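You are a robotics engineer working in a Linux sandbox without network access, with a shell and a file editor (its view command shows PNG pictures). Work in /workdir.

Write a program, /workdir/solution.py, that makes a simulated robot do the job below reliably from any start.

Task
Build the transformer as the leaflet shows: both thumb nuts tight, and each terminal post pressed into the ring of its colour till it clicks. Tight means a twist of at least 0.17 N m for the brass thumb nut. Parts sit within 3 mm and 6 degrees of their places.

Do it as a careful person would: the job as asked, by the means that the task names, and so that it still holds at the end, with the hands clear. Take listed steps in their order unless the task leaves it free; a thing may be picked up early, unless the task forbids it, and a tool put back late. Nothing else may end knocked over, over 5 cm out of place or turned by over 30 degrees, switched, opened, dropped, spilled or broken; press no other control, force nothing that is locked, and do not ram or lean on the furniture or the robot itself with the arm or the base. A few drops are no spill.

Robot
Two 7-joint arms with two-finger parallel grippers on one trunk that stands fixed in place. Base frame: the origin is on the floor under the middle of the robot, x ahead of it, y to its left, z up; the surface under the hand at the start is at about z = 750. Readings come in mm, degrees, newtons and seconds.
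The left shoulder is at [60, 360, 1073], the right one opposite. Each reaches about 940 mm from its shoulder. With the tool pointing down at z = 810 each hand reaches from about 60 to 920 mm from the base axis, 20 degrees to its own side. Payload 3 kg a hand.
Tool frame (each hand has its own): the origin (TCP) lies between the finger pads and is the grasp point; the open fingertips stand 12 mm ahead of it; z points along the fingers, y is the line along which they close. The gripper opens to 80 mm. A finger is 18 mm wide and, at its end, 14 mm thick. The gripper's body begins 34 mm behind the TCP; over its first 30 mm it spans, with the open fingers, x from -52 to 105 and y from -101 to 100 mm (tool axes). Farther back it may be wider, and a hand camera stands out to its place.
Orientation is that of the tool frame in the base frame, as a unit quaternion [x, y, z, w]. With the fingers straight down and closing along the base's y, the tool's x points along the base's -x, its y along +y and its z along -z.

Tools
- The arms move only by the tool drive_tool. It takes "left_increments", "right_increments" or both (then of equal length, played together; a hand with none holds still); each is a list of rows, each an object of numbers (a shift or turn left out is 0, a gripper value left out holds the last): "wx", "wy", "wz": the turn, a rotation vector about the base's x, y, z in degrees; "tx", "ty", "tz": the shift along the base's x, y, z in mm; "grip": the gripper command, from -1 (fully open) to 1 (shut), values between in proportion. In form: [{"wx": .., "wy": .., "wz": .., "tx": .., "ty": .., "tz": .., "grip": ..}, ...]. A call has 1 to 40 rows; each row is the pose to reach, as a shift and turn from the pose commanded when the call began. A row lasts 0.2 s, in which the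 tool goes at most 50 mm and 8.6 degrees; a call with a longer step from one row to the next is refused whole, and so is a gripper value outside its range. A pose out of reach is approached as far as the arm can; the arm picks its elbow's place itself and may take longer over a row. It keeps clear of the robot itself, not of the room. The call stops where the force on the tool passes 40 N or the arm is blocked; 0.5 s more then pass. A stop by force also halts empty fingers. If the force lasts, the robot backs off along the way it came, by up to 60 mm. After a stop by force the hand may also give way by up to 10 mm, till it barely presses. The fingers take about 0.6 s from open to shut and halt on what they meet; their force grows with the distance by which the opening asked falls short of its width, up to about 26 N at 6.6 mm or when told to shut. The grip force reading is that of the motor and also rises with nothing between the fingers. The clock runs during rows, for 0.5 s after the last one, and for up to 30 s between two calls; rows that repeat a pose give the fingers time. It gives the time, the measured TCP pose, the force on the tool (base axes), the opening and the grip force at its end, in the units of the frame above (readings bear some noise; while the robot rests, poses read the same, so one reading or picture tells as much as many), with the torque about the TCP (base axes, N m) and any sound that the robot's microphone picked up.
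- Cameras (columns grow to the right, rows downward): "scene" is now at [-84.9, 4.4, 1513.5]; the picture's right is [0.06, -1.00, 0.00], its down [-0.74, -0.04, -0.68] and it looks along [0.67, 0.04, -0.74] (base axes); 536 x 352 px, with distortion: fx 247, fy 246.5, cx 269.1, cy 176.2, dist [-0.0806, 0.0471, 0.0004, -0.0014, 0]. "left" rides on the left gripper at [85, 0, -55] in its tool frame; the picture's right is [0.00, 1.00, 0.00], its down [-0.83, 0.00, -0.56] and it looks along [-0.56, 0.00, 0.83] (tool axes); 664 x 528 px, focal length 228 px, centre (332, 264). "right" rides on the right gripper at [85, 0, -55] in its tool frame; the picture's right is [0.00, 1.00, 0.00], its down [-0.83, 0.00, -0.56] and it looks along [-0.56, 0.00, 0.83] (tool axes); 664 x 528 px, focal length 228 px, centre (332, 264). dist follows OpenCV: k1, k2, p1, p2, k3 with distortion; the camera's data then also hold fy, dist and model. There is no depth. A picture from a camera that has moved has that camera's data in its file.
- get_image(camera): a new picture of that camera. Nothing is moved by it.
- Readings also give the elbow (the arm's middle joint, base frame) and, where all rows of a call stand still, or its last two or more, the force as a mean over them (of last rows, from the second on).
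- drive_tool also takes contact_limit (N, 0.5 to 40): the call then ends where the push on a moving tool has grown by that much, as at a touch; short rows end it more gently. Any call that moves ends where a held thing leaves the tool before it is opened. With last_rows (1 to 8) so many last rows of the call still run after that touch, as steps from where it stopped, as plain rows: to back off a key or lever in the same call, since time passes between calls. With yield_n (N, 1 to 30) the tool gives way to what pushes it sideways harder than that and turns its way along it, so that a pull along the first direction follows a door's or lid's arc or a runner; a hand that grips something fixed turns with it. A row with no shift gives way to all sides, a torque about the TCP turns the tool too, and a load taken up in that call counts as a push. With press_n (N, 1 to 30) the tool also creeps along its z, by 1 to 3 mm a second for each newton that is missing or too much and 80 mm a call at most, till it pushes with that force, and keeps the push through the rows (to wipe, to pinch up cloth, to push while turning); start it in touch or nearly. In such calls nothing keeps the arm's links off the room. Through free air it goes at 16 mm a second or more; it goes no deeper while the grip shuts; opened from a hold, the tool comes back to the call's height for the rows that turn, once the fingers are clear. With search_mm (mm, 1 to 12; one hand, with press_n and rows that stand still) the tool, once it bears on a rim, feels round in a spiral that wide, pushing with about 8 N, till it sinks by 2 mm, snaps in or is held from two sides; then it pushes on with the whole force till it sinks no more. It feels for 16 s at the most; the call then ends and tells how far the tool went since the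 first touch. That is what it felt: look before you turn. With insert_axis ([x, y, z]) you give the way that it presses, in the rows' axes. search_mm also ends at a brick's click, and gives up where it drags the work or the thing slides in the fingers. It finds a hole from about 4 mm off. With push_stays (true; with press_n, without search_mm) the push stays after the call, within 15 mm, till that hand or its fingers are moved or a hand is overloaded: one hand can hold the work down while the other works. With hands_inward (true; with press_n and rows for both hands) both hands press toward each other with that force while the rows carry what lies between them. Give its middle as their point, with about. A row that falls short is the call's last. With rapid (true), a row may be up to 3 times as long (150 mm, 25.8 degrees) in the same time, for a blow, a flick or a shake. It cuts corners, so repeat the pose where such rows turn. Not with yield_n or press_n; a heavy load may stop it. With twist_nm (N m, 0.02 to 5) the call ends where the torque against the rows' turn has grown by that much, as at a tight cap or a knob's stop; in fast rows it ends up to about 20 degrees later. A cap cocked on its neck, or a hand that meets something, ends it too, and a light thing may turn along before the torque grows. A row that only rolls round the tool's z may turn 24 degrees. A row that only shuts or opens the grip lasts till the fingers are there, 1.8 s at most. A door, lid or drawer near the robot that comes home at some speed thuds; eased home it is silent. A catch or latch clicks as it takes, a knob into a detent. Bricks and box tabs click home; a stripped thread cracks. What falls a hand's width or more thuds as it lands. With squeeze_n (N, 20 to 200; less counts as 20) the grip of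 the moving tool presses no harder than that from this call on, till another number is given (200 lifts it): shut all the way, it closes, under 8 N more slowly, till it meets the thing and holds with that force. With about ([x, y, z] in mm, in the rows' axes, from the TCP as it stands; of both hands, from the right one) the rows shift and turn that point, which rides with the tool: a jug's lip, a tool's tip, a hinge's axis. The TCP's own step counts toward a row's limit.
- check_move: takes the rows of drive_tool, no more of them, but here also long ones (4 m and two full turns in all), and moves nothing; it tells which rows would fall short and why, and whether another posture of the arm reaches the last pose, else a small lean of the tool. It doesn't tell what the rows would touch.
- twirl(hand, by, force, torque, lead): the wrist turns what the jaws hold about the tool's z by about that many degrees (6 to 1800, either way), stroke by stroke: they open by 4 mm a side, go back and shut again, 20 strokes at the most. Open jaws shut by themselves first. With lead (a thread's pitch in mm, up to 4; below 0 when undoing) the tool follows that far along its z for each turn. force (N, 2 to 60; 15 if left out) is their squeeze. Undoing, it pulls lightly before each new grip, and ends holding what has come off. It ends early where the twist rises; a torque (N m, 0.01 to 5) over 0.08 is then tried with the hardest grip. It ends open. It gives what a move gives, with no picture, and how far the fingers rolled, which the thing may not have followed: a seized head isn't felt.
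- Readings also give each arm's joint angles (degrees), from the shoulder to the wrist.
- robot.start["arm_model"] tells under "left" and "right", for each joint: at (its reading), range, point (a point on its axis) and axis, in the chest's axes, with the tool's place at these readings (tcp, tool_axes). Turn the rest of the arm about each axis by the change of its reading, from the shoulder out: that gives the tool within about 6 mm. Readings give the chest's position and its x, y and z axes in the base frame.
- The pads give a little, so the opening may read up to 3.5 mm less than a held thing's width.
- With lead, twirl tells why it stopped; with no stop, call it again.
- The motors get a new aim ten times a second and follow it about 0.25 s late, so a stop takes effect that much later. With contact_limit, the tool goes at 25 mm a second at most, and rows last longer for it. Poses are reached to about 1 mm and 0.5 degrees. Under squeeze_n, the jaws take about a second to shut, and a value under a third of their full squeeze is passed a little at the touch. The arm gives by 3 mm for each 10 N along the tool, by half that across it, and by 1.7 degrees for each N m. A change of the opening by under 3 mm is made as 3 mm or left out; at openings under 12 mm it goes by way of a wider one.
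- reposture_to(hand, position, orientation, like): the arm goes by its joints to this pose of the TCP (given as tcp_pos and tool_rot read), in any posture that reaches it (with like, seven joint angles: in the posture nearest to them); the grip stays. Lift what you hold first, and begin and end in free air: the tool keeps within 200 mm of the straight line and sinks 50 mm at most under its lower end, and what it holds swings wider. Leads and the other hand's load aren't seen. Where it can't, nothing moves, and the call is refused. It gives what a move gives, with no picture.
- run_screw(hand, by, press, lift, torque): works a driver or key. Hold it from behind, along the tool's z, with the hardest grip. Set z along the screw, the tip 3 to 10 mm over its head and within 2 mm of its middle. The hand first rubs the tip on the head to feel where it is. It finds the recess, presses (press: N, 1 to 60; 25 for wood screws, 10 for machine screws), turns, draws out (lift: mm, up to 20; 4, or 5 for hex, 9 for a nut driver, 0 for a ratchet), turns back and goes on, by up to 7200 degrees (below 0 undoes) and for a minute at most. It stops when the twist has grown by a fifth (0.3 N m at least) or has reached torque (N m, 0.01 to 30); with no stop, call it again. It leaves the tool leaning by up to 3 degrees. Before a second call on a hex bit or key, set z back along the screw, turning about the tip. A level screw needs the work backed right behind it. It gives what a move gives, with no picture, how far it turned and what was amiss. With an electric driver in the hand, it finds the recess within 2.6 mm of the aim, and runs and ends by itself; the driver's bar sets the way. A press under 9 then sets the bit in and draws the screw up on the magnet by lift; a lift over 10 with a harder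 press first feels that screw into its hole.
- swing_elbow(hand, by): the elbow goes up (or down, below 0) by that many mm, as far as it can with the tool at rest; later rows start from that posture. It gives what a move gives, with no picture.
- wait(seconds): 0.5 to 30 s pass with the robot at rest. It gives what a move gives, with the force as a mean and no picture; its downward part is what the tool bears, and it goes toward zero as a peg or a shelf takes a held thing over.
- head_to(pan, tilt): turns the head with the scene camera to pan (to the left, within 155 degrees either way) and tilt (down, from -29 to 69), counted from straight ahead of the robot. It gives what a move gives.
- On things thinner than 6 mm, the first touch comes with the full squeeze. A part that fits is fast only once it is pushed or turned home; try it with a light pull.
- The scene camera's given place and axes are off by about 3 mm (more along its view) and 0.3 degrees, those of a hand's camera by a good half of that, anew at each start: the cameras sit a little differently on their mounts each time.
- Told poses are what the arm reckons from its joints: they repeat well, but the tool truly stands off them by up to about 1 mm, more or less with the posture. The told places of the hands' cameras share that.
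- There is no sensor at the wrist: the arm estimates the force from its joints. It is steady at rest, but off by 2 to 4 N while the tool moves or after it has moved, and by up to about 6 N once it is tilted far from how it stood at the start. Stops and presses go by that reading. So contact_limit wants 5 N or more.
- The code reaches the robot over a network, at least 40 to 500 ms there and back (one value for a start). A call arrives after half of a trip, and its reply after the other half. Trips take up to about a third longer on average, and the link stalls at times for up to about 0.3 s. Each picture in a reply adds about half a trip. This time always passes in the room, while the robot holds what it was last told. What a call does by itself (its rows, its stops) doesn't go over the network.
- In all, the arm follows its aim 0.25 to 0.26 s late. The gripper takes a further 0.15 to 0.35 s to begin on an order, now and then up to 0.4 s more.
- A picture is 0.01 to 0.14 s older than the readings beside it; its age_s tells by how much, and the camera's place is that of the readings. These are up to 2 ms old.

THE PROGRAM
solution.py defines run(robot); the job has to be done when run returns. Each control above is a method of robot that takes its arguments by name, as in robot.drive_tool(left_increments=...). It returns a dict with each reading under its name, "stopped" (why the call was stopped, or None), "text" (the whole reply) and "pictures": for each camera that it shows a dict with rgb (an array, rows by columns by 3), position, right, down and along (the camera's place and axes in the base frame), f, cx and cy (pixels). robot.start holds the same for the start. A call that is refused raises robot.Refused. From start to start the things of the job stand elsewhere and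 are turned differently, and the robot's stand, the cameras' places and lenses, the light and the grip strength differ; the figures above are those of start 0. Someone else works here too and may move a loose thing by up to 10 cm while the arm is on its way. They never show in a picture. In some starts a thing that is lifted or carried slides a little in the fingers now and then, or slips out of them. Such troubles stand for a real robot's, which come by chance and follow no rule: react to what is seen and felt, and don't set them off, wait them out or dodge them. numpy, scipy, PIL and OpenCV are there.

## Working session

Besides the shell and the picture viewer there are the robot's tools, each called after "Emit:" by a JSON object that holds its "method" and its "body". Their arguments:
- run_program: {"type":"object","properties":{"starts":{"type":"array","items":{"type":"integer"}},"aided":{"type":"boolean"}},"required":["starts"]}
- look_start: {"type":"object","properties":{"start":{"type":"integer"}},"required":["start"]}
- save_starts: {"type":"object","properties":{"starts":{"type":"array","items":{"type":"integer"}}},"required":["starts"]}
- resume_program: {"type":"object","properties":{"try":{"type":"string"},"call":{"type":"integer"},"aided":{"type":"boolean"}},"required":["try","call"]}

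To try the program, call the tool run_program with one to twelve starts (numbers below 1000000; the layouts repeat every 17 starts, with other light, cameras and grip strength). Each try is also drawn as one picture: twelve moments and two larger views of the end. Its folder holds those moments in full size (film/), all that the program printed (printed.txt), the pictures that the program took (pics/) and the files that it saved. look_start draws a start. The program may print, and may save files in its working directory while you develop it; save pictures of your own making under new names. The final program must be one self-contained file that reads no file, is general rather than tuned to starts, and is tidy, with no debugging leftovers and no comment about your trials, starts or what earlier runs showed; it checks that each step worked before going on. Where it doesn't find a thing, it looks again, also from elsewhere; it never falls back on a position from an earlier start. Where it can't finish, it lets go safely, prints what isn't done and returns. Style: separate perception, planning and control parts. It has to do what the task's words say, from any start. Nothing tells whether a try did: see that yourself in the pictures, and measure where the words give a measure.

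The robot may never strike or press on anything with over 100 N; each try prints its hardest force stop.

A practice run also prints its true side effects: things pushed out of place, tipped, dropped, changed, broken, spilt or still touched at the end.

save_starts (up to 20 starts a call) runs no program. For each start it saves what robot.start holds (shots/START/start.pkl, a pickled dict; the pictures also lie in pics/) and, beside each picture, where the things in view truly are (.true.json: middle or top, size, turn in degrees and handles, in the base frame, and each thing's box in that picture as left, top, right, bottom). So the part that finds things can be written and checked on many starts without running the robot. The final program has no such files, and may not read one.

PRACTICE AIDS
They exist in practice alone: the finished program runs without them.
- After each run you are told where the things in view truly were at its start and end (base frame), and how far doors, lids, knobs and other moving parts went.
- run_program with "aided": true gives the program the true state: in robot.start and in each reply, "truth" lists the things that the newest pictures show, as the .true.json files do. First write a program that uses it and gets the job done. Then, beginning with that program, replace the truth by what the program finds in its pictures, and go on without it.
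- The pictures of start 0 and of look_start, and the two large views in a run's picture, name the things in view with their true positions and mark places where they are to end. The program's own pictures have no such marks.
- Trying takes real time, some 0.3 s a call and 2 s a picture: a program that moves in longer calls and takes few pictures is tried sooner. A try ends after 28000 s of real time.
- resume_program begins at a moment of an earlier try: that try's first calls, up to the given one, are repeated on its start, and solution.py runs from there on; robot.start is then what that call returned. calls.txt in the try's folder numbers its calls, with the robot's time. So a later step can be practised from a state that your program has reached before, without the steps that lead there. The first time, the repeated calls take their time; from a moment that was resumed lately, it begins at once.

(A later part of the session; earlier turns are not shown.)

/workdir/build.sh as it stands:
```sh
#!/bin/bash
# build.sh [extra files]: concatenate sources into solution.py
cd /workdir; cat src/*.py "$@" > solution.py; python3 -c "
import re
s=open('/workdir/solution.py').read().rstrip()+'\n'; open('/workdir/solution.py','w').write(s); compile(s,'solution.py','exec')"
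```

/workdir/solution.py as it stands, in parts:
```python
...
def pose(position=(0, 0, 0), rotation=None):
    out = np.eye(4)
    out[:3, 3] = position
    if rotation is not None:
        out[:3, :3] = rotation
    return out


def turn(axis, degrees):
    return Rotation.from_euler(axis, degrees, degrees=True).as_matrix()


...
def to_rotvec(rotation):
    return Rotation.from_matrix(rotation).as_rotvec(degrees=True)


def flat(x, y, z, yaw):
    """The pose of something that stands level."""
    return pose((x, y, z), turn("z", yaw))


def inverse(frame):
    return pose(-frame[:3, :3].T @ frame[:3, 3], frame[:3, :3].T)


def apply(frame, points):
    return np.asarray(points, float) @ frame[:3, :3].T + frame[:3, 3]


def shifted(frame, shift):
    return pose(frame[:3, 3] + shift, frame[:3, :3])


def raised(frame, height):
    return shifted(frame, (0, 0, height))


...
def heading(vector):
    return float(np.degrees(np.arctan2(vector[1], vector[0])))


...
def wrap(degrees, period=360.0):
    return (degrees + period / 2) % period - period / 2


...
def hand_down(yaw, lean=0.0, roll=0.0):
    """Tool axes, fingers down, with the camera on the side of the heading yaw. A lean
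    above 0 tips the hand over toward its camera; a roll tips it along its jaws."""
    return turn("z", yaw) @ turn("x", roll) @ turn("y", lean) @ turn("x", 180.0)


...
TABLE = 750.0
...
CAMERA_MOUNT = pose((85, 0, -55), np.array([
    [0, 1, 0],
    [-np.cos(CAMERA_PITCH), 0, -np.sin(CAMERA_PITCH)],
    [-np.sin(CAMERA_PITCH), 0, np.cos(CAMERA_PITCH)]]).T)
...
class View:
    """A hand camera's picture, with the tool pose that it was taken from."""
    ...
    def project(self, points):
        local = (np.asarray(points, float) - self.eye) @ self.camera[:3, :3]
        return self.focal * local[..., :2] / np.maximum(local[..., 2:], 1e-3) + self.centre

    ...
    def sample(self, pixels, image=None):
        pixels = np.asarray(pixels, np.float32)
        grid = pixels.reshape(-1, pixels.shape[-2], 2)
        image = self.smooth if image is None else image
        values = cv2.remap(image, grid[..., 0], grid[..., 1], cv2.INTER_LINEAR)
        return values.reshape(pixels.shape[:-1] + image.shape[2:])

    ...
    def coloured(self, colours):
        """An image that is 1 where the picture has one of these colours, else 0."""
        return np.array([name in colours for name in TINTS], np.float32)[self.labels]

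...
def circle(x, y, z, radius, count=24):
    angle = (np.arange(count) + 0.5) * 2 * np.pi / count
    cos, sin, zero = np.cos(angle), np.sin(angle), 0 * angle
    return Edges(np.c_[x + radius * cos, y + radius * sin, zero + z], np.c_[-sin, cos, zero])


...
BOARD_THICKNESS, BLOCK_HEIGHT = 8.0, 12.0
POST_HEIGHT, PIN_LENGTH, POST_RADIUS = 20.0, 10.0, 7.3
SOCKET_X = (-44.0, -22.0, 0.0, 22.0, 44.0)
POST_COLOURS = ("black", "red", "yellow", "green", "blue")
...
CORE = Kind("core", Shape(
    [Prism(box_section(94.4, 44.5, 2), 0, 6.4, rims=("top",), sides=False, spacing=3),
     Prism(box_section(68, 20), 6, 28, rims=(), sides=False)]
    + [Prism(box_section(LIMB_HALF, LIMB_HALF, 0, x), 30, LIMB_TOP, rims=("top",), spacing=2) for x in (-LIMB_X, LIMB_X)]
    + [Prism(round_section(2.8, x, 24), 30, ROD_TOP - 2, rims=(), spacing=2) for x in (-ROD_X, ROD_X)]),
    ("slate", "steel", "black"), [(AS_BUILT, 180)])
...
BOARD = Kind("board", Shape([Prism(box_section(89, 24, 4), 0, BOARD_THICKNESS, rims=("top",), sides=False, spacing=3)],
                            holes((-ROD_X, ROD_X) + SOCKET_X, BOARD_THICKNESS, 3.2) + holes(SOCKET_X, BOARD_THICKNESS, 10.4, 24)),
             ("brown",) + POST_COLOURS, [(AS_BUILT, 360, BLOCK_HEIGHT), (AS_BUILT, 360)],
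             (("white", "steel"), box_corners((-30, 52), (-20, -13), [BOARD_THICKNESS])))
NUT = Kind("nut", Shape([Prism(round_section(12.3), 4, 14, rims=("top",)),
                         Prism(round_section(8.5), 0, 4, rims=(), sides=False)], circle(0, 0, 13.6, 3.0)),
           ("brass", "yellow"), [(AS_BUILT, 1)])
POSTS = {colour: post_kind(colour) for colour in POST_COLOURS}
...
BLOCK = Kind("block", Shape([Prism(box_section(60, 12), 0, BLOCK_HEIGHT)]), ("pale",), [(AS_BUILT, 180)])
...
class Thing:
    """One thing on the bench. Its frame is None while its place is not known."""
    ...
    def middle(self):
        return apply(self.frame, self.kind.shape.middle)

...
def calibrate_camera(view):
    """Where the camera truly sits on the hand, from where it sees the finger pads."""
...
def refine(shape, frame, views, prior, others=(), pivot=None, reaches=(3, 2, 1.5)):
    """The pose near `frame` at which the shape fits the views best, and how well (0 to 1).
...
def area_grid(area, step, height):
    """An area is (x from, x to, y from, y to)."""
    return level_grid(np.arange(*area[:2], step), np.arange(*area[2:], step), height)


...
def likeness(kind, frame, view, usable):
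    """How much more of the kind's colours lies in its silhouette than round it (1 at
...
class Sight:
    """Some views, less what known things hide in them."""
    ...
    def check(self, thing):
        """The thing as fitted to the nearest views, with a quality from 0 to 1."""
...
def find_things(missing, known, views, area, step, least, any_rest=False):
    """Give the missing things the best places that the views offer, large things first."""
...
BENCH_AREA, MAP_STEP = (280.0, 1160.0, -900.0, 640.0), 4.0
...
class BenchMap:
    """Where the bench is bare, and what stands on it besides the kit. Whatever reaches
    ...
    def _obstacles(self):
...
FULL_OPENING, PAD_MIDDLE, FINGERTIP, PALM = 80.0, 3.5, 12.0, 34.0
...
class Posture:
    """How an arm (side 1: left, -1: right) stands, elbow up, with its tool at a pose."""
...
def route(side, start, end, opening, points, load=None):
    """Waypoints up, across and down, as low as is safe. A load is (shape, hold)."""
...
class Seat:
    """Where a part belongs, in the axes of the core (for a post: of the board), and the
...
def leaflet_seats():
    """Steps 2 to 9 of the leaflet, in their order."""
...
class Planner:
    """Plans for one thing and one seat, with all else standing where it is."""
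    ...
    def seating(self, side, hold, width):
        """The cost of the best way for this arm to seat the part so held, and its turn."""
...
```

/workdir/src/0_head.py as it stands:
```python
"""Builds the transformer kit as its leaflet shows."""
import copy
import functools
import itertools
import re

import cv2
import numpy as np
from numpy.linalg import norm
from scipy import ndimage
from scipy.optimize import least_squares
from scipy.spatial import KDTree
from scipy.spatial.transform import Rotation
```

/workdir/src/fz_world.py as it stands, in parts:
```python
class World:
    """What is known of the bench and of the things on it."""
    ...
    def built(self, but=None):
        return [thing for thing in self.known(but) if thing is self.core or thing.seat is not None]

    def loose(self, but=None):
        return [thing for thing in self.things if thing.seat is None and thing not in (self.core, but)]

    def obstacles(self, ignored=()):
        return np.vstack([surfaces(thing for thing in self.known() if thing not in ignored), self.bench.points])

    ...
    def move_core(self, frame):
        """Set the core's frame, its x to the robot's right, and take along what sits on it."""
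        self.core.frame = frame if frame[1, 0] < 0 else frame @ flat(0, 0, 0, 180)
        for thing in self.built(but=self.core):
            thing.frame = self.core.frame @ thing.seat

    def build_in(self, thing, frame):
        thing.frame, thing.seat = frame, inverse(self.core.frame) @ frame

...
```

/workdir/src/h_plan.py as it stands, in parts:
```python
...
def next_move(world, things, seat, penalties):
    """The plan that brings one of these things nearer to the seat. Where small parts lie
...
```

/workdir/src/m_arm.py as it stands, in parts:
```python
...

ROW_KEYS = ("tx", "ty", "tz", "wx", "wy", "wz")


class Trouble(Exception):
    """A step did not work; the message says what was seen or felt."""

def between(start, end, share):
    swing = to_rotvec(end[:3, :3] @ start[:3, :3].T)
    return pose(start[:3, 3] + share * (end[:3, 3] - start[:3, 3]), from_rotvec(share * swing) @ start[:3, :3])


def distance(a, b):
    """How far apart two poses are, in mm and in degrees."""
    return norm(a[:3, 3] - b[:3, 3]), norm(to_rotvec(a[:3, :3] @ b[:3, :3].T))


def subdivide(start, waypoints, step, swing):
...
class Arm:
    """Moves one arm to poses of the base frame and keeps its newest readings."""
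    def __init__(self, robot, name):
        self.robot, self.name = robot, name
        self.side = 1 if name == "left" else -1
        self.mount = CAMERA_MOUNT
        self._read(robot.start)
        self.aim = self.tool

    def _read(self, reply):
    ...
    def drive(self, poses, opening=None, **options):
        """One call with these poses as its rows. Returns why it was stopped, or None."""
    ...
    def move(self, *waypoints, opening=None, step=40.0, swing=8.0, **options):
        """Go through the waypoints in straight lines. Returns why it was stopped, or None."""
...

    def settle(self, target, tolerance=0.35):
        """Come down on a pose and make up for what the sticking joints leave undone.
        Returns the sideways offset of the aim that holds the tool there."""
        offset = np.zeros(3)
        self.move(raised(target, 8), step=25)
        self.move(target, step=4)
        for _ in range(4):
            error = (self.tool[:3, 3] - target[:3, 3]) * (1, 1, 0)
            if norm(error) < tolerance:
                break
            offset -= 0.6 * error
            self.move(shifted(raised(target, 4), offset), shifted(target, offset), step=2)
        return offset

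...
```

View /workdir/v.png

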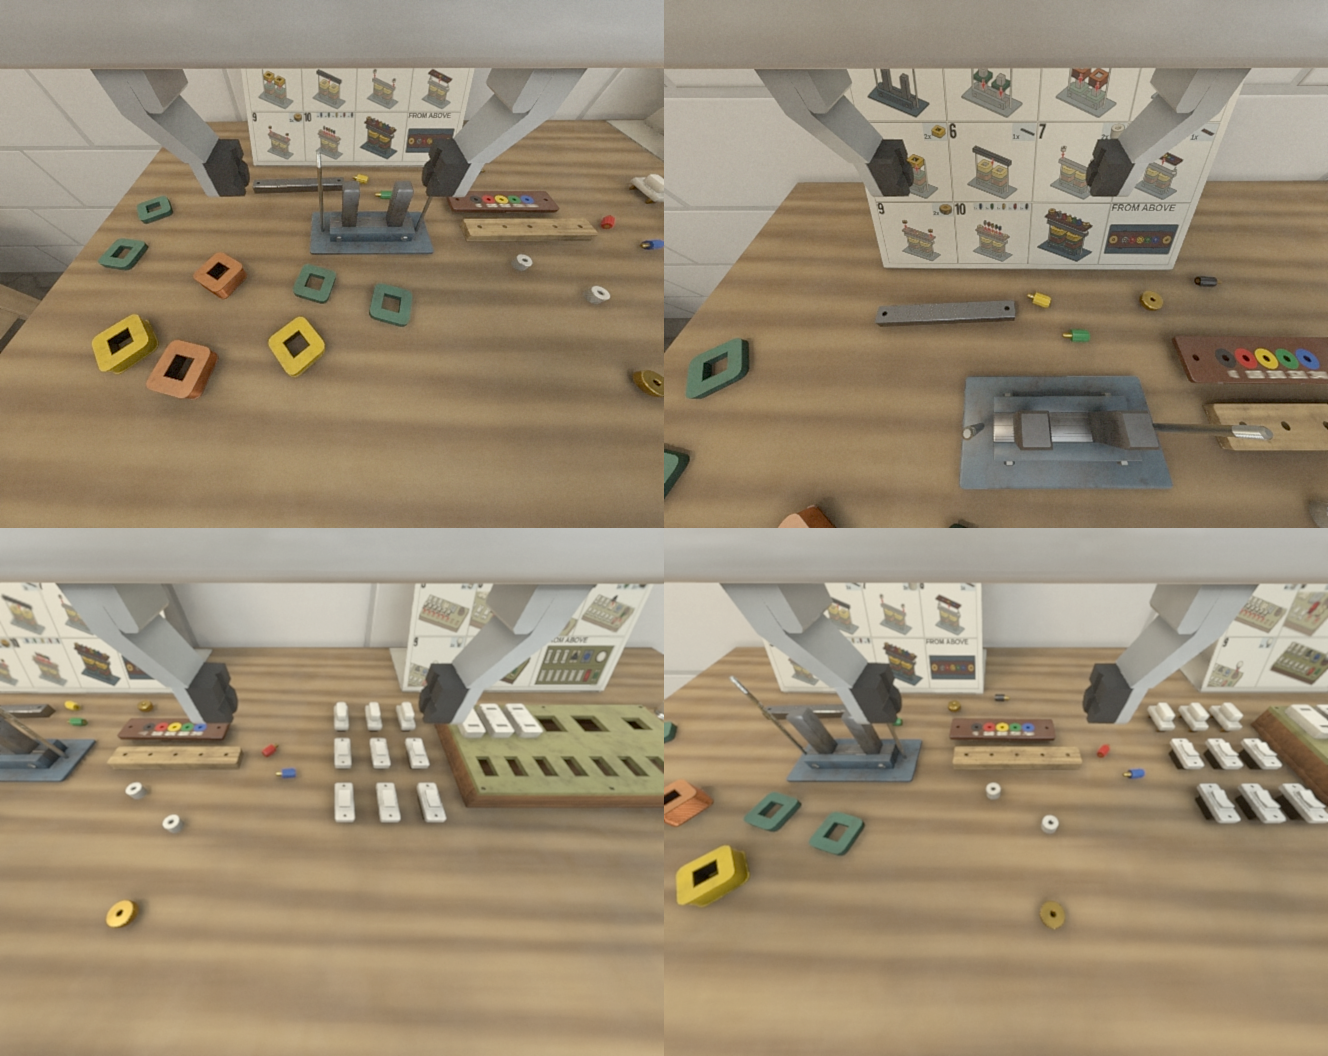

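```bash
cd /workdir && python3 - <<'EOF'
import re
def sub(f,a,b):
    s=open(f).read(); assert s.count(a)==1,(f,a,s.count(a)); open(f,'w').write(s.replace(a,b))
s=open('src/m_arm.py').read()
i=s.index('    def settle(')
s=s[:i]+'''    def go_through(self, *waypoints, **options):
        """As move, where nothing is expected in the way."""
        stopped = self.move(*waypoints, **options)
        if stopped:
            raise Trouble(f"the {self.name} arm was stopped: {stopped}")

    def feel_to(self, target, step=5.0):
        """Go slowly toward a pose. Returns False if it met something twice on the way."""
        return any(not self.move(target, step=step, contact_limit=TOUCH) for _ in range(2))

    def settle(self, target, tolerance):
        """Come down on a pose and make up for what the sticking joints leave undone.
        Returns the offset of the aim that holds the tool there."""
        offset = error = np.zeros(3)
        for attempt in range(4):
            offset = offset - 0.7 * error
            if attempt:
                self.go_through(shifted(raised(target, 6), offset))
            if not self.feel_to(shifted(target, offset)):
                raise Trouble(f"the {self.name} hand met something {self.tool[2, 3] - target[2, 3]:.0f} mm early")
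            error = self.tool[:3, 3] - target[:3, 3]
            if norm(error * (1, 1, 0.35)) < tolerance:
                break
        return offset

    def press(self, force, rows=2, **options):
        """Creep straight down till the tool bears with this force."""
        self.drive([self.aim] * rows, press_n=force, insert_axis=[0, 0, -1], **options)

    def twirl(self, degrees, **options):
        self._read(self.robot.twirl(hand=self.name, by=degrees, **options))
        self.aim = self.tool
        return self.reply["stopped"]

    def set_opening(self, opening):
        self.drive([self.aim], opening)

    def look(self):
        picture = self.robot.get_image(camera=self.name)["pictures"][self.name]
        return View(picture, self.opening, self.mount, self.wood)

    def calibrate(self):
        view = self.look()
        self.mount, self.wood = calibrate_camera(view)[0], view.wood
'''
s=s.replace('self.mount = CAMERA_MOUNT\n','self.mount, self.wood = CAMERA_MOUNT, None\n').replace('ROW_KEYS = ("tx", "ty", "tz", "wx", "wy", "wz")','ROW_KEYS = ("tx", "ty", "tz", "wx", "wy", "wz")\nTOUCH = 14.0')
open('src/m_arm.py','w').write(s)

open('src/fz_world.py','a').write('''
    def follow(self, thing, views, reach):
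        """Find a loose thing again within reach of its last place. Returns whether it is there."""
        x, y = thing.middle[:2]
        known, seen = self.known(thing), Thing(thing.kind)
        find_things([seen], known, views, (x - reach, x + reach, y - reach, y + reach), 1.5, 0.55, any_rest=True)
        seen = max(seen, Sight(views, known).check(thing), key=lambda seen: seen.quality)
        if seen.quality <= 0.55:
            return False
        turned = heading((inverse(thing.base) @ seen.base)[:, 0])
        base = seen.base @ flat(0, 0, 0, wrap(turned, seen.rest.period) - turned)
        thing.frame, thing.rest, thing.quality = base @ seen.rest.pose, seen.rest, seen.quality
        return True

    def follow_core(self, views, hiding=()):
        """Fit the core anew. Returns whether it is still about where it was."""
        start = flat(*self.core.frame[:2, 3], TABLE, heading(self.core.frame[:, 0]))
        others = [(thing.kind.shape, thing.frame) for thing in self.built(but=self.core)] + list(hiding)
        fits = [refine(CORE.shape, start @ flat(x, y, 0, 0), views, (2, 2, 0.7, 0.01, 0.01, 1), others)
                for x, y in ((0, 0), (3, 3), (3, -3), (-3, 3), (-3, -3))]
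        frame, self.core.quality = max(fits, key=lambda fit: fit[1])
        if self.core.quality > 0.45:
            self.move_core(frame)
        return self.core.quality > 0.45

    def seen_on(self, seat, thing, frame, view, heights):
        """The part as the view shows it over its seat, tried from these heights above it."""
        others = self.built(but=thing)
        solids, usable = [(other.kind.shape, other.frame) for other in others], view.free
        sightings = []
        for height in heights:
            fitted, support = refine(thing.kind.shape, raised(frame, height), [view], (0.5, 0.5, 2, 0.3, 0.3, 1), solids)
            sightings.append(Thing(thing.kind, fitted, quality=support))
        return max(sightings, key=lambda seen: seen.quality)

    def ring_colours(self, view):
        """The colour of each ring on the board, from its left end on."""
        def share(x, colour):
            ring = circle(x, 0, BOARD_THICKNESS, 6) + circle(x, 0, BOARD_THICKNESS, 8)
            pixels = view.project(apply(self.board.frame, ring.points))
            return view.sample(pixels, view.coloured(POSTS[colour].colours)).mean()

        shares = np.array([[share(x, colour) for colour in POST_COLOURS] for x in SOCKET_X])
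        rings, colours = linear_sum_assignment(shares, maximize=True)
        return [POST_COLOURS[index] for index in colours] if np.sort(shares[rings, colours])[1] > 0.5 else None


def hold_seen(kind, hold, view):
    """How a thing lies in the jaws, where it may have slid or swung from `hold`, and the
    quality (0 to 1) of that sighting."""
    def fitted(start, swing):
        frame, support = refine(kind.shape, view.tool @ start, [view], (2, 0.3, 2, 0.2, swing, 0.3), pivot=view.tool)
        colour = likeness(kind, frame, view, view.free)[0]
        return inverse(view.tool) @ frame, float(np.sqrt(max(colour, 0) * support))

    down = -view.tool[2, :3] * (1, 0, 1)
    starts = [pose(sunk * down + (slid, 0, 0)) @ hold for sunk in (0, 3, 6) for slid in (0, -3, 3)]
    steady = max((fitted(start, 0.02) for start in starts), key=lambda fit: fit[1])
    swung = max((fitted(pose(rotation=turn("y", swing)) @ steady[0], 5) for swing in (0, -6, 6)), key=lambda fit: fit[1])
    return swung if swung[1] > steady[1] + 0.04 else steady
''')
sub('src/0_head.py','from scipy.optimize import least_squares','from scipy.optimize import least_squares, linear_sum_assignment')
EOF
cat > src/n_hand.py <<'EOF'


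# ----------------------------------------------------------------------------
# Control: what a hand does with the parts
# ----------------------------------------------------------------------------

LOOK_HEIGHT = 55.0
THREAD_PITCH, NUT_TORQUE = 1.0, 0.24
POST_FORCE = 25.0


class Hand(Arm):
    """An arm at work on the bench; it keeps the world up to date with what it sees."""

    def __init__(self, robot, name, world):
        super().__init__(robot, name)
        self.world = world
        self.held = self.hold = self.grip = None
        self.home = pose((450, self.side * 400, 1050), hand_down(180))

    @property
    def load(self):
        """The held thing as (shape, frame), in a list."""
        return [(self.held.kind.shape, self.tool @ self.hold)] if self.held else []

    def go(self, target, opening=None):
        """Go up, across and down to a pose, clear of all that is known."""
        load = self.held and (self.held.kind.shape, self.hold)
        way = route(self.side, self.aim, target, max(self.opening, opening or 0), self.world.obstacles([self.held]), load)
        if not way:
            raise Trouble(f"the {self.name} arm has no clear way")
        if distance(self.aim, way[0])[0] > 1:
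            self.go_through(way[0], step=20)
        self.go_through(*way[1:-1], *subdivide(way[-2], [target], 20, 8), opening=opening)

    def park(self):
        if distance(self.aim, self.home)[0] > 5:
            self.go(self.home)

    def look_over(self, point, height):
        """A view of a point from the robot's side, with the tool at this height."""
        x, y = np.clip(point[:2] - (40, 0), (380, -600), (760, 500))
        self.go(pose((x, y, height), hand_down(180)), FULL_OPENING)
        return self.look()

    def take(self, thing, grip):
        """Grip a thing. Returns False, without touching it, if it lies elsewhere by now."""
        planned, rest = thing.base @ grip.tool, thing.rest
        self.go(raised(planned, LOOK_HEIGHT), grip.opening)
        views = [self.look()]
        if not (self.world.follow(thing, views, 30 + thing.kind.shape.radius) or self.world.follow(thing, views, 220)):
            raise Lost(thing)
        target = thing.base @ grip.tool
        if thing.rest is not rest or max(distance(target, planned)) > 6:
            return False
        self.go_through(raised(target, 35), step=20)
        self.settle(target, 0.8)
        error = (inverse(target) @ self.tool)[:3, 3] * (1, 0, 1)
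        self.set_opening(0)
        if not grip.width - 4.5 < self.opening < grip.width + 2:
            raise Trouble(f"the jaws read {self.opening:.0f} mm on the {thing.kind.name}")
        self.held, self.hold, self.grip = thing, shifted(grip.hold, -error), grip
        return True

    def check_hold(self):
        """Look at how the held thing lies in the jaws. Returns the view."""
        view = self.look()
        hold, quality = hold_seen(self.held.kind, self.hold, view)
        if quality < 0.4:
            raise Trouble(f"the {self.held.kind.name} does not show in the jaws as it was taken")
        self.hold = hold
        return view

    def let_go(self, opening):
        """Open the jaws and rise to where the camera sees what they held."""
        self.held = None
        self.set_opening(opening)
        self.go_through(raised(self.aim, LOOK_HEIGHT), step=15)

    def set_down(self, base):
        thing = self.held
        frame = base @ thing.rest.pose
        self.go(raised(frame @ inverse(self.hold), 40))
        self.check_hold()
        self.settle(raised(frame @ inverse(self.hold), 0.5), 1.0)
        thing.frame = frame
        self.let_go(self.grip.opening)

    def drag(self, trail):
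        thing = self.held
        stopped = self.move(*(tool for tool, _ in trail), step=10, swing=4)
        thing.frame = min(trail, key=lambda stop: distance(stop[0], self.tool)[0])[1] @ thing.rest.pose
        self.let_go(self.grip.opening)
        if stopped:
            raise Trouble(f"the {thing.kind.name} would not slide: {stopped}")

    def height_over(self, seat):
        """How high the held part is, counted as the seat's height is."""
        return (inverse(self.world.support(seat)) @ self.tool @ self.hold)[2, 3]

    def bring_over(self, seat, yaw):
        """Hold the part just over what guides it. Returns the tool pose for any height of it."""
        def tool(height):
            return seat.tool(self.world.support(seat), self.hold, yaw, height)

        aside = (-55, 0, 0) if seat.kind is BOARD else (0, 0, 0)
        self.go(shifted(tool(seat.entry + 25), aside))
        view = self.check_hold()
        if not self.world.follow_core([view], self.load) and not seat.on_board:
            raise Lost(self.world.core)
        self.go_through(tool(seat.entry + 18), step=15)
        offset = self.settle(tool(seat.entry + 4), 0.45)
        return lambda height: shifted(tool(height), offset)

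    def slip_on(self, seat, yaw):
        """Slide the held part down its limb or rods, and let it go."""
        tool = self.bring_over(seat, yaw)
        self.feel_to(tool(seat.entry - 10), step=1.5)
        if self.height_over(seat) > seat.entry - 5:
            self.press(8, search_mm=4)
            if self.height_over(seat) > seat.entry - 5:
                raise Trouble(f"the {seat.kind.name} does not go on")
        lowest = seat.lowest(self.hold)
        for _ in range(3):
            above = self.height_over(seat) - lowest
            if above > 2:
                self.feel_to(raised(self.aim, -above))
        self.let_go(self.grip.width + 9)

    def screw_on(self, seat, yaw):
        """Set the held nut on its rod and turn it down till it is tight."""
        tool = self.bring_over(seat, yaw)
        self.feel_to(tool(seat.entry - 5), step=1.5)
        self.held = None
        for _ in range(4):
            if self.twirl(1800, force=15, torque=NUT_TORQUE, lead=THREAD_PITCH):
                break
        self.let_go(self.grip.width + 9)

    def plug_in(self, seat, yaw):
        """Stand the held post in its socket, and let it go."""
        tool = self.bring_over(seat, yaw)
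        self.feel_to(tool(seat.lowest(self.hold)), step=1.5)
        if self.height_over(seat) > seat.entry - 2.5:
            self.press(8, search_mm=3)
            if self.height_over(seat) > seat.entry - 2.5:
                raise Trouble(f"the {seat.kind.name} does not find its socket")
        self.let_go(self.grip.width + 7)

    def press_home(self, seat):
        """Press a post down with the shut fingertips."""
        top = self.world.support(seat) @ flat(seat.x, 0, seat.height + POST_HEIGHT + FINGERTIP, 0)
        tool = min((top @ pose(rotation=hand_down(yaw)) for yaw in (0, 180)), key=lambda tool: Posture(self.side, tool).strain)
        self.go(raised(tool, 45), 0)
        self.look()
        self.settle(raised(tool, PIN_LENGTH + 3), 0.8)
        self.press(POST_FORCE, rows=10)
        self.go_through(raised(tool, 45), step=15)
EOF
cat > src/o_build.py <<'EOF'


# ----------------------------------------------------------------------------
# The job
# ----------------------------------------------------------------------------

SURVEY_SPOTS = {1: ((500, 380), (760, 380), (740, 110), (500, 110)), -1: ((500, -440), (760, -440), (740, -160), (500, -160))}
SURVEY_HEIGHT = 980.0


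class Builder:
    """Works through the leaflet with one hand at a time."""

    def __init__(self, robot):
        self.world = World()
        self.hands = {1: Hand(robot, "left", self.world), -1: Hand(robot, "right", self.world)}
        self.seats, self.penalties = leaflet_seats(), {}

    def hand(self, side):
        """The hand of one side, once the other is out of its way."""
        self.hands[-side].park()
        return self.hands[side]

    def hand_for(self, point):
        return self.hand(1 if point[1] > -30 else -1)

    def get_ready(self):
        for hand in self.hands.values():
            hand.go_through(hand.home, opening=FULL_OPENING)
            hand.calibrate()
        self.survey()

    def survey(self):
        views = []
        for side, spots in SURVEY_SPOTS.items():
            hand = self.hands[side]
            for spot in spots:
                hand.go_through(pose((*spot, SURVEY_HEIGHT), hand_down(180)), opening=FULL_OPENING)
                views.append(hand.look())
            hand.go_through(hand.home)
        self.world.survey(views)
        core = self.world.core
        if core.frame is None or not self.world.follow_core([self.hand_for(core.middle).look_over(core.middle, 940)]):
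            raise Trouble("the core is not to be seen")

    def find_again(self, thing):
        view = self.hand_for(thing.middle).look_over(thing.middle, 960)
        if not self.world.follow(thing, [view], 200):
            raise Trouble(f"the {thing.kind.name} is not to be seen")

    def advance(self, seat):
        """Make one move toward filling a seat."""
        parts = [thing for thing in self.world.loose() if thing.kind is seat.kind and thing.frame is not None]
        plan = next_move(self.world, parts, seat, self.penalties)
        if not plan:
            raise Trouble(f"there is no way to get at the {seat.kind.name}")
        hand, thing = self.hand(plan.side), plan.thing
        if not hand.take(thing, plan.grip):
            return
        if plan.trail:
            hand.drag(plan.trail)
        elif plan.spot is not None:
            hand.set_down(plan.spot)
        else:
            self.put_on(hand, seat)

    def put_on(self, hand, seat):
        thing, world = hand.held, self.world
        yaw = Planner(world, thing, seat, {}).seating(hand.side, hand.hold, hand.grip.width)[1]
        (hand.plug_in if seat.on_board else hand.screw_on if seat.kind is NUT else hand.slip_on)(seat, yaw)
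        frame = world.support(seat) @ flat(seat.x, 0, seat.height, yaw)
        world.build_in(thing, frame)
        if seat.on_board:
            hand.press_home(seat)
        view = hand.look()
        seen = world.seen_on(seat, thing, frame, view, np.arange(0, seat.entry - seat.height, 4))
        seat.part = thing

    def fill(self, seat):
        for _ in range(8):
            try:
                self.advance(seat)
            except Lost as lost:
                self.find_again(lost.thing)
            if seat.part:
                return
        raise Trouble(f"the {seat.kind.name} is not in its place")

    def post_seats(self):
        board = self.world.board
        colours = self.world.ring_colours(self.hand_for(board.middle).look_over(board.middle, 960))
        if not colours:
            raise Trouble("the colours of the board's rings are not to be made out")
        return [Seat(POSTS[colour], x, BOARD_THICKNESS, BOARD_THICKNESS + PIN_LENGTH) for colour, x in zip(colours, SOCKET_X)]

    def build(self):
        if self.world.bench is None:
            self.get_ready()
        for seat in self.seats:
            if not seat.part:
                self.fill(seat)
        self.seats += self.post_seats()
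        for seat in self.seats:
            if not seat.part:
                self.fill(seat)
        for hand in self.hands.values():
            hand.park()


def run(robot):
    Builder(robot).build()
EOF
python3 - <<'EOF'
s=open('/workdir/src/m_arm.py').read()
s=s.replace('''

def between(''','''

class Lost(Trouble):
    """A thing is not where it was."""

    def __init__(self, thing):
        super().__init__(f"the {thing.kind.name} is not where it was")
        self.thing = thing


def between(''')
open('/workdir/src/m_arm.py','w').write(s)
EOF
cat > dev.py <<'EOF'


# ---- development logging (not part of the final program)
import pickle, time, traceback
np.set_printoptions(precision=1, suppress=True, linewidth=200)
_LOG = open('log.txt', 'w', buffering=1)
_N = [0]
def _log(*a): print(*a, file=_LOG)
class _Robot:
    def __init__(s, r): s.r, s.start, s.Refused = r, r.start, r.Refused
    def __getattr__(s, k):
        def call(**kw):
            rep = getattr(s.r, k)(**kw); _N[0] += 1
            if k == 'get_image': _log(f'  #{_N[0]} image', kw['camera']); return rep
            h = kw.get('hand') or ('left' if 'left_increments' in kw else 'right')
            rows = kw.get(h + '_increments', [])
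            o = {a: b for a, b in kw.items() if a not in ('hand', h + '_increments', 'insert_axis')}
            extra = [l[:150] for l in rep['text'].split('\n') if l and not re.match(r'(left|right|chest|head|time|stopped|stops so)', l)]
            if 'time' in rep:
                _log(f'  #{_N[0]} t{rep["time"]:.0f} {h[0]}', k if k != 'drive_tool' else f'{len(rows)}r', o or '', np.array(rep[h + '_tcp_pos']), 'F', np.array(rep[h + '_contact_force']), 'op', rep[h + '_opening'],
                     ('STOP ' + rep['stopped'][:170]) if rep['stopped'] else '', *extra)
            return rep
        return call
def _wrap(cls, name, before=None, after=None):
    f = getattr(cls, name)
    def g(*a, **k):
        if before: _log(before(*a, **k))
        r = f(*a, **k)
        if after: _log(after(r, *a, **k))
        return r
    setattr(cls, name, g)
def _fr(f): return f'{f[:3,3]} {heading(f[:,0]):.1f}' if f is not None else 'None'
_wrap(World, 'follow', after=lambda r, w, t, v, reach, *a: f' follow {t.kind.name} {reach:.0f} {r} q{t.quality:.2f} {_fr(t.base)}')
_wrap(World, 'follow_core', after=lambda r, w, *a: f' core {r} q{w.core.quality:.2f} {_fr(w.core.frame)}')
_wrap(World, 'seen_on', after=lambda r, w, seat, t, frame, *a: f' seen_on q{r.quality:.2f} {(inverse(frame)@r.frame)[:3,3]} {to_rotvec((inverse(frame)@r.frame)[:3,:3])}')
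_wrap(World, 'survey', after=lambda r, w, *a: '\n'.join(f' {t.kind.name} q{t.quality:.2f} {_fr(t.frame)}' for t in w.things))
_wrap(World, 'ring_colours', after=lambda r, *a: f' rings {r}')
_wrap(Arm, 'settle', after=lambda r, a, t, *x: f' settled err {a.tool[:3,3]-t[:3,3]} off {r}')
_wrap(Hand, 'height_over', after=lambda r, h, s: f' height {r:.1f} (seat {s.height} entry {s.entry})')
_wrap(Hand, 'take', before=lambda h, t, g: f'TAKE {h.name} {t.kind.name} {_fr(t.base)} yaw{g.yaw} l{g.lean} s{g.skew} r{g.roll} a{g.along} g{g.gap} j{h.joints}')
_wrap(Hand, 'set_down', before=lambda h, b, *a: f'DOWN {_fr(b)}')
_wrap(Hand, 'bring_over', before=lambda h, s, y: f'OVER x{s.x} yaw{y}', after=lambda r, h, s, y: f' joints {h.joints}')
_hs = hold_seen
def hold_seen(kind, hold, view):
    r = _hs(kind, hold, view)
    _log(f' hold q{r[1]:.2f} {r[0][:3,3]} d{r[0][:3,3]-hold[:3,3]} {to_rotvec(r[0][:3,:3]@hold[:3,:3].T)}'); return r
_T = Trouble.__init__
def _ti(s, m): _log('TROUBLE', m); Exception.__init__(s, m)
Trouble.__init__ = _ti
_B = []
def _dump(b):
    w = b.world; ix = lambda t: None if t is None else w.things.index(t)
    return dict(things=[(t.frame, t.rest and t.kind.rests.index(t.rest), t.seat, t.quality) for t in w.things], fixtures=[t.frame for t in w.fixtures],
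                bench=None, parts=[ix(s.part) for s in b.seats],
                hands={k: (h.mount, h.wood, h.aim, h.opening, ix(h.held), h.hold) for k, h in b.hands.items()})
_STATES = {}
_look = Arm.look
def _lk(a):
    v = _look(a); _STATES[_N[0]] = dict(_dump(_B[0]), hand=a.side); return v
Arm.look = _lk
_adv = Builder.advance
def _advance(b, seat):
    _log(f'ADVANCE after #{_N[0]} {seat.kind.name} x{seat.x}'); _STATES[-_N[0]] = _dump(b); _adv(b, seat)
Builder.advance = _advance
_init = Builder.__init__
RESUME = None
def _bi(b, robot):
    _init(b, robot); _B.append(b)
    if RESUME:
        import base64, zlib
        n, st, bare = pickle.loads(zlib.decompress(base64.b64decode(RESUME))); w = b.world; _N[0] = n
        for t, (f, r, s, q) in zip(w.things, st['things']): t.frame, t.rest, t.seat, t.quality = f, None if r is None else t.kind.rests[r], s, q
        w.fixtures = [Thing(BLOCK, f, BLOCK.rests[0]) for f in st['fixtures']]
        m = w.bench = BenchMap.__new__(BenchMap); m.grid = area_grid(BENCH_AREA, MAP_STEP, TABLE); m.bare = bare
        m.room = ndimage.distance_transform_edt(m.bare) * MAP_STEP; m.points = m._obstacles()
        for s, p in zip(b.seats, st['parts']): s.part = None if p is None else w.things[p]
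        for k, h in b.hands.items(): h.mount, h.wood, h.aim = st['hands'][k][:3]
Builder.__init__ = _bi
_run = run
def run(robot):
    try: _run(_Robot(robot))
    except Exception: _log(traceback.format_exc()); print(traceback.format_exc()[-300:])
    finally: pickle.dump((_STATES, _B[0].world.bench and _B[0].world.bench.bare), open('states.pkl', 'wb'))
EOF
./build.sh dev.py && python3 -m pyflakes solution.py 2>&1 | head; wc solution.py
```

```text
python3.13: No module named pyflakes
 1722  9787 83623 solution.py
```

Emit:
{"method": "run_program", "body": {"starts": [0]}}

```text
start 0: the program ran to its end; ended at 158 s after 94 calls; force stops 1, the hardest at 40 N; side effects: none; picture: runs/012_start0/film.png
truly, at the start (base frame, mm): transformer core middle [648.0, 70.0, 820.0], turned -90.0 degrees; green spacer middle [519.0, 54.0, 755.0], turned 163.0 degrees; green spacer middle [604.0, 451.0, 755.0], turned 80.0 degrees; bare copper coil middle [440.0, 293.0, 762.0], turned -12.0 degrees; bare copper coil middle [561.0, 286.0, 762.0], turned -32.0 degrees; green spacer middle [703.0, 446.0, 755.0], turned 32.0 degrees; green spacer middle [552.0, 155.0, 755.0], turned 72.0 degrees; taped coil middle [468.0, 374.0, 760.0], turned -138.0 degrees; taped coil middle [465.0, 172.0, 760.0], turned -140.0 degrees; core yoke middle [765.0, 194.0, 758.0], turned 93.0 degrees; porcelain sleeve middle [585.0, -148.0, 757.0], turned 4.0 degrees; porcelain sleeve middle [531.0, -223.0, 757.0], turned -112.0 degrees; terminal board middle [708.0, -162.0, 766.0], turned -91.0 degrees; brass thumb nut middle [425.0, -211.0, 757.0], turned -24.0 degrees; brass thumb nut middle [782.0, -71.0, 757.0], turned -67.0 degrees; green terminal post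 middle [737.0, 36.0, 757.0], turned -92.0 degrees
truly, at the end (base frame, mm): transformer core middle [648.0, 70.0, 820.0], turned -90.0 degrees; green spacer middle [519.0, 54.0, 755.0], turned 163.0 degrees; green spacer middle [604.0, 451.0, 755.0], turned 80.0 degrees; bare copper coil middle [435.0, 290.0, 775.0], turned -11.0 degrees; bare copper coil middle [647.0, 105.0, 800.0], turned -90.0 degrees; green spacer middle [648.0, 105.0, 783.0], turned -90.0 degrees; green spacer middle [648.0, 35.0, 783.0], turned 180.0 degrees; taped coil middle [468.0, 374.0, 760.0], turned -138.0 degrees; taped coil middle [465.0, 172.0, 760.0], turned -140.0 degrees; core yoke middle [765.0, 194.0, 758.0], turned 93.0 degrees; porcelain sleeve middle [585.0, -148.0, 757.0], turned 4.0 degrees; porcelain sleeve middle [531.0, -223.0, 757.0], turned -112.0 degrees; terminal board middle [708.0, -162.0, 766.0], turned -91.0 degrees; brass thumb nut middle [425.0, -211.0, 757.0], turned -24.0 degrees; green terminal post middle [737.0, 36.0, 757.0], turned -92.0 degrees; blue terminal post middle [617.0, -361.0, 757.0], turned -84.0 degrees
e(thing, plan.grip):
           ~~~~~~~~~^^^^^^^^^^^^^^^^^^
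  File "solution.py", line 1667, in g
    r = f(*a, **k)
  File "solution.py", line 1431, in take
    raise Trouble(f"the jaws read {self.opening:.0f} mm on the {thing.kind.name}")
<run_path>.Trouble: the jaws read 62 mm on the copper coil
```

```bash
cd /workdir && cat runs/012_start0/log.txt | cut -c1-260
```

```text
  #1 t2 l 5r  [ 450.   399.7 1050.4] F [-0.9 -0.4 -0.8] op 80.1 
  #2 image left
  #3 t4 r 9r  [ 449.7 -400.6 1049.7] F [1.4 0.6 1.5] op 80.1 
  #4 image right
  #5 t6 l 3r  [499.4 379.5 980.2] F [-1.5  0.4 -1.2] op 80.1 
  #6 image left
  #7 t9 l 7r  [759.8 379.6 979.9] F [-1.2 -0.8 -0.8] op 80.1 
  #8 image left
  #9 t11 l 7r  [739.9 110.5 979.8] F [-0.5  0.6  0.6] op 80.1 
  #10 image left
  #11 t14 l 6r  [500.1 109.7 980.2] F [-1.2  0.1 -1.8] op 80.1 
  #12 image left
  #13 t17 l 8r  [ 449.9  399.3 1050.3] F [-0.1 -0.2 -0.9] op 80.1 
  #14 t18 r 3r  [ 499.8 -440.3  980.3] F [0.5 0.7 0.1] op 80.1 
  #15 image right
  #16 t20 r 7r  [ 759.6 -440.2  980.1] F [ 1.6 -0.1  0.7] op 80.1 
  #17 image right
  #18 t23 r 8r  [ 739.6 -160.7  980.2] F [ 0.9 -0.3  0.9] op 80.1 
  #19 image right
  #20 t26 r 6r  [ 499.3 -160.6  979.9] F [ 0.7 -0.1  0.7] op 80.1 
  #21 image right
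  #22 t28 r 7r  [ 449.4 -400.4 1050.4] F [ 1.6  0.6 -0.1] op 80.1 
 core q0.84 [648.1  70.3 749.8] -90.0
 board q0.79 [ 707.9 -162.8  760.6] -90.7
 yoke q0.84 [764.3 194.1 749.2] 92.6
 rack q0.84 [ 648.6 -185.4  751. ] 90.2
 taped coil q0.92 [464.3 171.3 749.4] 39.7
 copper coil q0.90 [560.5 285.3 748.3] 58.4
 taped coil q0.88 [468.4 373.4 747.7] 42.3
 copper coil q0.83 [439.7 292.5 748.3] 77.5
 spacer q0.87 [519.4  53.6 749. ] 73.2
 spacer q0.86 [703.1 445.8 748. ] 32.3
 spacer q0.86 [550.8 154.8 749.3] 72.1
 spacer q0.85 [604.3 450.3 747.5] 80.7
 sleeve q0.89 [ 531.8 -222.8  749.5] -0.2
 nut q0.88 [ 425.7 -211.2  748.9] 1.7
 sleeve q0.76 [ 584.9 -147.8  749.4] 0.5
 nut q0.86 [781.8 -71.2 748.1] -0.2
 black post q0.67 [ 811.2 -169.2  756.4] 104.3
 red post q0.77 [ 672.3 -335.1  757.3] -38.2
 yellow post q0.80 [787.2  80.7 756.4] 90.3
 green post q0.67 [737.3  41.1 756.1] -114.3
 blue post q0.75 [ 616.9 -356.9  756.8] 96.9
  #23 t42 l 11r  [608.6  70.7 940.2] F [-1.5  0.8 -1. ] op 80.1 
  #24 image left
 core True q0.83 [647.8  70.5 749.3] -90.1
ADVANCE after #24 spacer x-35.0
TAKE left spacer [703.1 445.8 748. ] 32.3 yaw180 l0.0 s0.0 r0.0 a0 g7 j[ 25.5  20.9   2.5 110.5  -1.2  48.7  28.7]
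  #25 t46 l 13r  [702.6 446.3 816.8] F [ 0.8  0.1 -0.2] op 63.9 
  #26 image left
 follow spacer 62 True q0.90 [702.5 446.7 748.3] 32.2
  #27 t47 l 1r  [703.2 447.2 798.3] F [ 0.8 -0.7 -0.3] op 63.9 
  #28 t50 l 7r {'contact_limit': 14.0} [702.2 446.2 762. ] F [-0.6 -0.4 -1.9] op 63.9 
 settled err [-0.3 -0.5  0.2] off [0. 0. 0.]
  #29 t52 l 1r  [702.2 446.3 761.9] F [-0.6 -0.5 -1.9] op 49.1 
OVER x-35.0 yaw0
  #30 t54 l 9r  [702.  446.  940.2] F [-0.5  0.6 -1.3] op 49.1 
  #31 t59 l 19r  [647.9 105.3 880.7] F [-0.4  0.1 -0.6] op 49.1 
  #32 image left
 hold q0.88 [-0.7  0.1 12.8] d[-0.1  0.1 -0.9] [-0.   0.   0.1]
 core True q0.82 [647.8  70.8 750.2] -90.0
  #33 t60 l 1r  [648.2 106.  873.4] F [ 0.3 -0.9 -0.7] op 49.1 
  #34 t62 l 3r {'contact_limit': 14.0} [648.2 106.4 859.7] F [-0.4 -0.3 -0.3] op 49.1 
  #35 t62 l 1r  [647.1 106.2 864.6] F [ 0.5  1.1 -2. ] op 49.1 
  #36 t64 l 2r {'contact_limit': 14.0} [647.5 106.2 859.5] F [-1.8  0.7 -1.6] op 49.1 
 settled err [-0.3 -0.3  0.3] off [-0.3  0.  -0.4]
 joints [ 12.1  32.1  11.9 107.   -9.2  41.7 -60.8]
  #37 t66 l 10r {'contact_limit': 14.0} [647.5 106.8 844.4] F [-0.1 -1.  -0.5] op 49.1 
 height 81.4 (seat 28.0 entry 92.2)
 height 81.4 (seat 28.0 entry 92.2)
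  #38 t68 l 7r {'contact_limit': 14.0} [647.5 106.1 812.2] F [ 1.  -0.4  0.9] op 49.1 
 height 49.2 (seat 28.0 entry 92.2)
 height 49.2 (seat 28.0 entry 92.2)
  #39 t70 l 1r  [647.5 106.1 812.3] F [ 1.  -0.4  1.1] op 59.2 
  #40 t71 l 4r  [647.3 106.5 867. ] F [-0.8  0.7 -1.8] op 59.2 
  #41 image left
 seen_on q0.95 [ 0.1 -0.4 -1.1] [-0.   0.   0.1]
ADVANCE after #41 spacer x35.0
  #42 t73 l 2r  [647.4 106.5 900. ] F [ 0.7 -0.9 -1.3] op 59.2 
  #43 t76 l 13r  [ 450.   399.6 1050.1] F [ 0.5 -0.3 -1.2] op 59.2 
TAKE right spacer [550.8 154.8 749.3] 72.1 yaw90 l0.0 s0.0 r0.0 a0 g7 j[ 12.3 -27.4 -17.6 148.3  -9.1  58.2   1.4]
  #44 t80 r 17r  [550.4 154.5 817.3] F [1.  0.5 0.5] op 63.9 
  #45 image right
 follow spacer 62 True q0.89 [551.6 155.  750.2] 72.3
  #46 t82 r 1r  [551.6 155.4 799.9] F [1.6 0.4 0.6] op 63.9 
  #47 t84 r 7r {'contact_limit': 14.0} [551.7 154.5 763.4] F [0.9 0.9 0.4] op 63.9 
 settled err [ 0.1 -0.5 -0.3] off [0. 0. 0.]
  #48 t86 r 1r  [551.7 154.5 763.5] F [0.8 0.8 0.3] op 49.1 
OVER x35.0 yaw270
  #49 t87 r 5r  [550.9 154.4 859.7] F [ 0.8  0.5 -0.7] op 49.1 
  #50 t91 r 15r  [647.9  35.9 880.3] F [1.6 1.4 0.4] op 49.1 
  #51 image right
 hold q0.83 [ 0.7  0.  13.6] d[0.4 0.  0.4] [-0.  0.  0.]
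 core True q0.73 [648.2  70.1 751.1] -90.0
  #52 t92 r 1r  [647.8  34.9 875. ] F [1.5 1.3 0.5] op 49.1 
  #53 t94 r 3r {'contact_limit': 14.0} [648.3  35.1 861.3] F [1.7 1.2 0.3] op 49.1 
  #54 t95 r 1r  [648.1  36.2 866.8] F [ 1.4  1.3 -0.7] op 49.1 
  #55 t96 r 2r {'contact_limit': 14.0} [648.1  36.  860.9] F [0.8 1.1 0.1] op 49.1 
 settled err [-0.1  0.3 -0. ] off [-0.   0.4 -0.3]
 joints [ 17.5  44.5  20.5  87.  -18.1  51.8 -46.2]
  #56 t98 r 10r {'contact_limit': 14.0} [648.8  35.9 846.9] F [1.3 0.7 0.8] op 49.1 
 height 82.2 (seat 28.0 entry 92.2)
 height 82.2 (seat 28.0 entry 92.2)
  #57 t100 r 7r {'contact_limit': 14.0} [648.1  35.7 812.3] F [0.2 0.2 0. ] op 49.1 
 height 47.6 (seat 28.0 entry 92.2)
 height 47.6 (seat 28.0 entry 92.2)
  #58 t102 r 1r  [648.   35.9 812.6] F [0.1 0.3 0.3] op 59.2 
  #59 t103 r 4r  [648.5  36.2 867.5] F [1.8 0.9 0.3] op 59.2 
  #60 image right
 seen_on q0.97 [-0.2  0.1 -1.4] [-0.1  0.   0.1]
ADVANCE after #60 copper coil x-35.0
  #61 t105 r 2r  [648.   36.2 900.3] F [ 1.2  1.8 -0.7] op 59.2 
  #62 t108 r 14r  [ 449.6 -400.8 1049.7] F [ 0.7  1.1 -0.1] op 59.2 
TAKE left copper coil [560.5 285.3 748.3] 58.4 yaw180 l0.0 s0.0 r0.0 a0 g7 j[ -5.9 -26.1   0.1 148.4   0.2  57.5  -6. ]
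  #63 t111 l 9r  [559.6 285.6 827.8] F [-0.6 -0.2 -0.4] op 64.3 
  #64 image left
 follow copper coil 64 True q0.71 [503.6 266.2 748.6] 48.6
ADVANCE after #64 copper coil x-35.0
TAKE left copper coil [503.6 266.2 748.6] 48.6 yaw90 l0.0 s0.0 r0.0 a0 g7 j[ -0.2  18.7   7.9 136.2  -6.5  25.3  71.5]
  #65 t115 l 14r  [503.8 266.  828.5] F [ 0.7  0.4 -0.9] op 64.3 
  #66 image left
 follow copper coil 64 True q0.85 [503.2 266.3 748.8] 48.8
  #67 t116 l 1r  [503.1 265.5 808.3] F [ 0.  -1.5  0.1] op 64.3 
  #68 t118 l 7r {'contact_limit': 14.0} [503.1 265.9 773.4] F [-0.6  0.5  0.7] op 64.3 
 settled err [-0.1 -0.4  0.1] off [0. 0. 0.]
  #69 t120 l 1r  [503.2 265.8 773.7] F [-0.1  0.4 -0.2] op 49.8 
OVER x-35.0 yaw90
  #70 t123 l 9r  [503.2 266.  939.9] F [-1.3  0.6 -3. ] op 49.8 
  #71 t126 l 10r  [648.1 103.9 893. ] F [-0.5  0.2 -1.8] op 49.8 
  #72 image left
 hold q0.79 [ 0.4  0.1 24.4] d[ 0.1  0.1 -0.2] [-0.  -0.   0.1]
 core True q0.82 [647.7  70.6 750.4] -90.1
  #73 t127 l 1r  [647.4 104.6 884.8] F [-1.4 -0.8 -1.9] op 49.8 
  #74 t128 l 3r {'contact_limit': 14.0} [647.8 104.6 871.7] F [-0.1 -1.5 -2. ] op 49.8 
  #75 t129 l 1r  [648.1 105.1 876.9] F [-0.5 -0.4 -3.7] op 49.8 
  #76 t130 l 2r {'contact_limit': 14.0} [647.8 105.1 870.2] F [-0.5 -0.5 -1.3] op 49.8 
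 settled err [ 0.1 -0.1 -0.8] off [-0.1  0.4 -0.5]
 joints [ -6.9  35.7  33.1 105.7 -26.5  46.3 -50.1]
  #77 t133 l 10r {'contact_limit': 14.0} [647.5 105.2 857.3] F [-0.6 -0.6 -2. ] op 49.8 
 height 82.5 (seat 38.0 entry 92.2)
 height 82.5 (seat 38.0 entry 92.2)
  #78 t135 l 9r {'contact_limit': 14.0} [647.2 105.  811.9] F [-0.1  0.5 -3.4] op 49.8 
 height 37.1 (seat 38.0 entry 92.2)
 height 37.1 (seat 38.0 entry 92.2)
  #79 t137 l 1r  [647.5 104.9 812.4] F [ 0.1  0.4 -0.9] op 58.8 
  #80 t138 l 4r  [647.6 105.7 866.7] F [-2.2 -0.4  0.1] op 58.8 
  #81 image left
 seen_on q0.72 [-0.6  0.1 -1.9] [-0.1 -0.1 -0.1]
ADVANCE after #81 copper coil x35.0
  #82 t140 l 2r  [647.6 105.6 900.4] F [ 0.  -0.3 -0.9] op 58.8 
  #83 t143 l 13r  [ 449.6  399.3 1050.1] F [ 0.3 -0.2  1.1] op 58.8 
TAKE right copper coil [439.7 292.5 748.3] 77.5 yaw90 l0.0 s0.0 r0.0 a0 g7 j[-10.1 -26.    3.9 148.4   2.2  57.7  -7.6]
  #84 t148 r 20r  [439.6 255.4 838.7] F [1.5 0.4 0. ] op 64.3 
  #85 image right
 follow copper coil 64 True q0.87 [439.  292.6 750.4] 77.7
  #86 t149 r 1r  [438.9 255.7 821.9] F [0.4 0.7 0.8] op 64.3 
  #87 t151 r 7r {'contact_limit': 14.0} [439.2 255.2 786.4] F [1.2 0.7 0.8] op 64.3 
  #88 t152 r 1r  [439.7 281.2 785.9] F [ 1.7 -1.7  3.4] op 63.9 
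  #89 t153 r 2r {'contact_limit': 14.0} [440.3 282.8 785.4] F [-0.3 -3.6 11.6] op 63.6 
  #90 t154 r 1r  [441.8 290.  785.7] F [ 3.3 -1.4 13.3] op 64.1 
  #91 t155 r 2r {'contact_limit': 14.0} [442.1 292.8 784.9] F [ 3.1  2.3 19.7] op 64.8 
  #92 t156 r 1r  [442.  292.2 784.8] F [ 5.4  1.8 21.9] op 64.8 
  #93 t157 r 2r {'contact_limit': 14.0} [442.4 295.7 783.2] F [ 6.9  7.5 25. ] op 66.0 
 settled err [3.4 3.1 8.3] off [ -3.2  32.9 -22.4]
  #94 t158 r 1r  [437.3 289.3 769.2] F [ 0.8  1.  -0.1] op 62.2 STOP stopped in row 1 (right hand): the force on the tool passed its limit at 40 N (the readings are from after the stop); the commanded pose is now the measured one
TROUBLE the jaws read 62 mm on the copper coil
Traceback (most recent call last):
  File "solution.py", line 1720, in run
    try: _run(_Robot(robot))
         ~~~~^^^^^^^^^^^^^^^
  File "solution.py", line 1639, in run
    Builder(robot).build()
    ~~~~~~~~~~~~~~~~~~~~^^
  File "solution.py", line 1629, in build
    self.fill(seat)
    ~~~~~~~~~^^^^^^
  File "solution.py", line 1610, in fill
    self.advance(seat)
    ~~~~~~~~~~~~^^^^^^
  File "solution.py", line 1702, in _advance
    _log(f'ADVANCE after #{_N[0]} {seat.kind.name} x{seat.x}'); _STATES[-_N[0]] = _dump(b); _adv(b, seat)
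                                                                                            ~~~~^^^^^^^^^
  File "solution.py", line 1586, in advance
    if not hand.take(thing, plan.grip):
           ~~~~~~~~~^^^^^^^^^^^^^^^^^^
  File "solution.py", line 1667, in g
    r = f(*a, **k)
  File "solution.py", line 1431, in take
    raise Trouble(f"the jaws read {self.opening:.0f} mm on the {thing.kind.name}")
<run_path>.Trouble: the jaws read 62 mm on the copper coil
```

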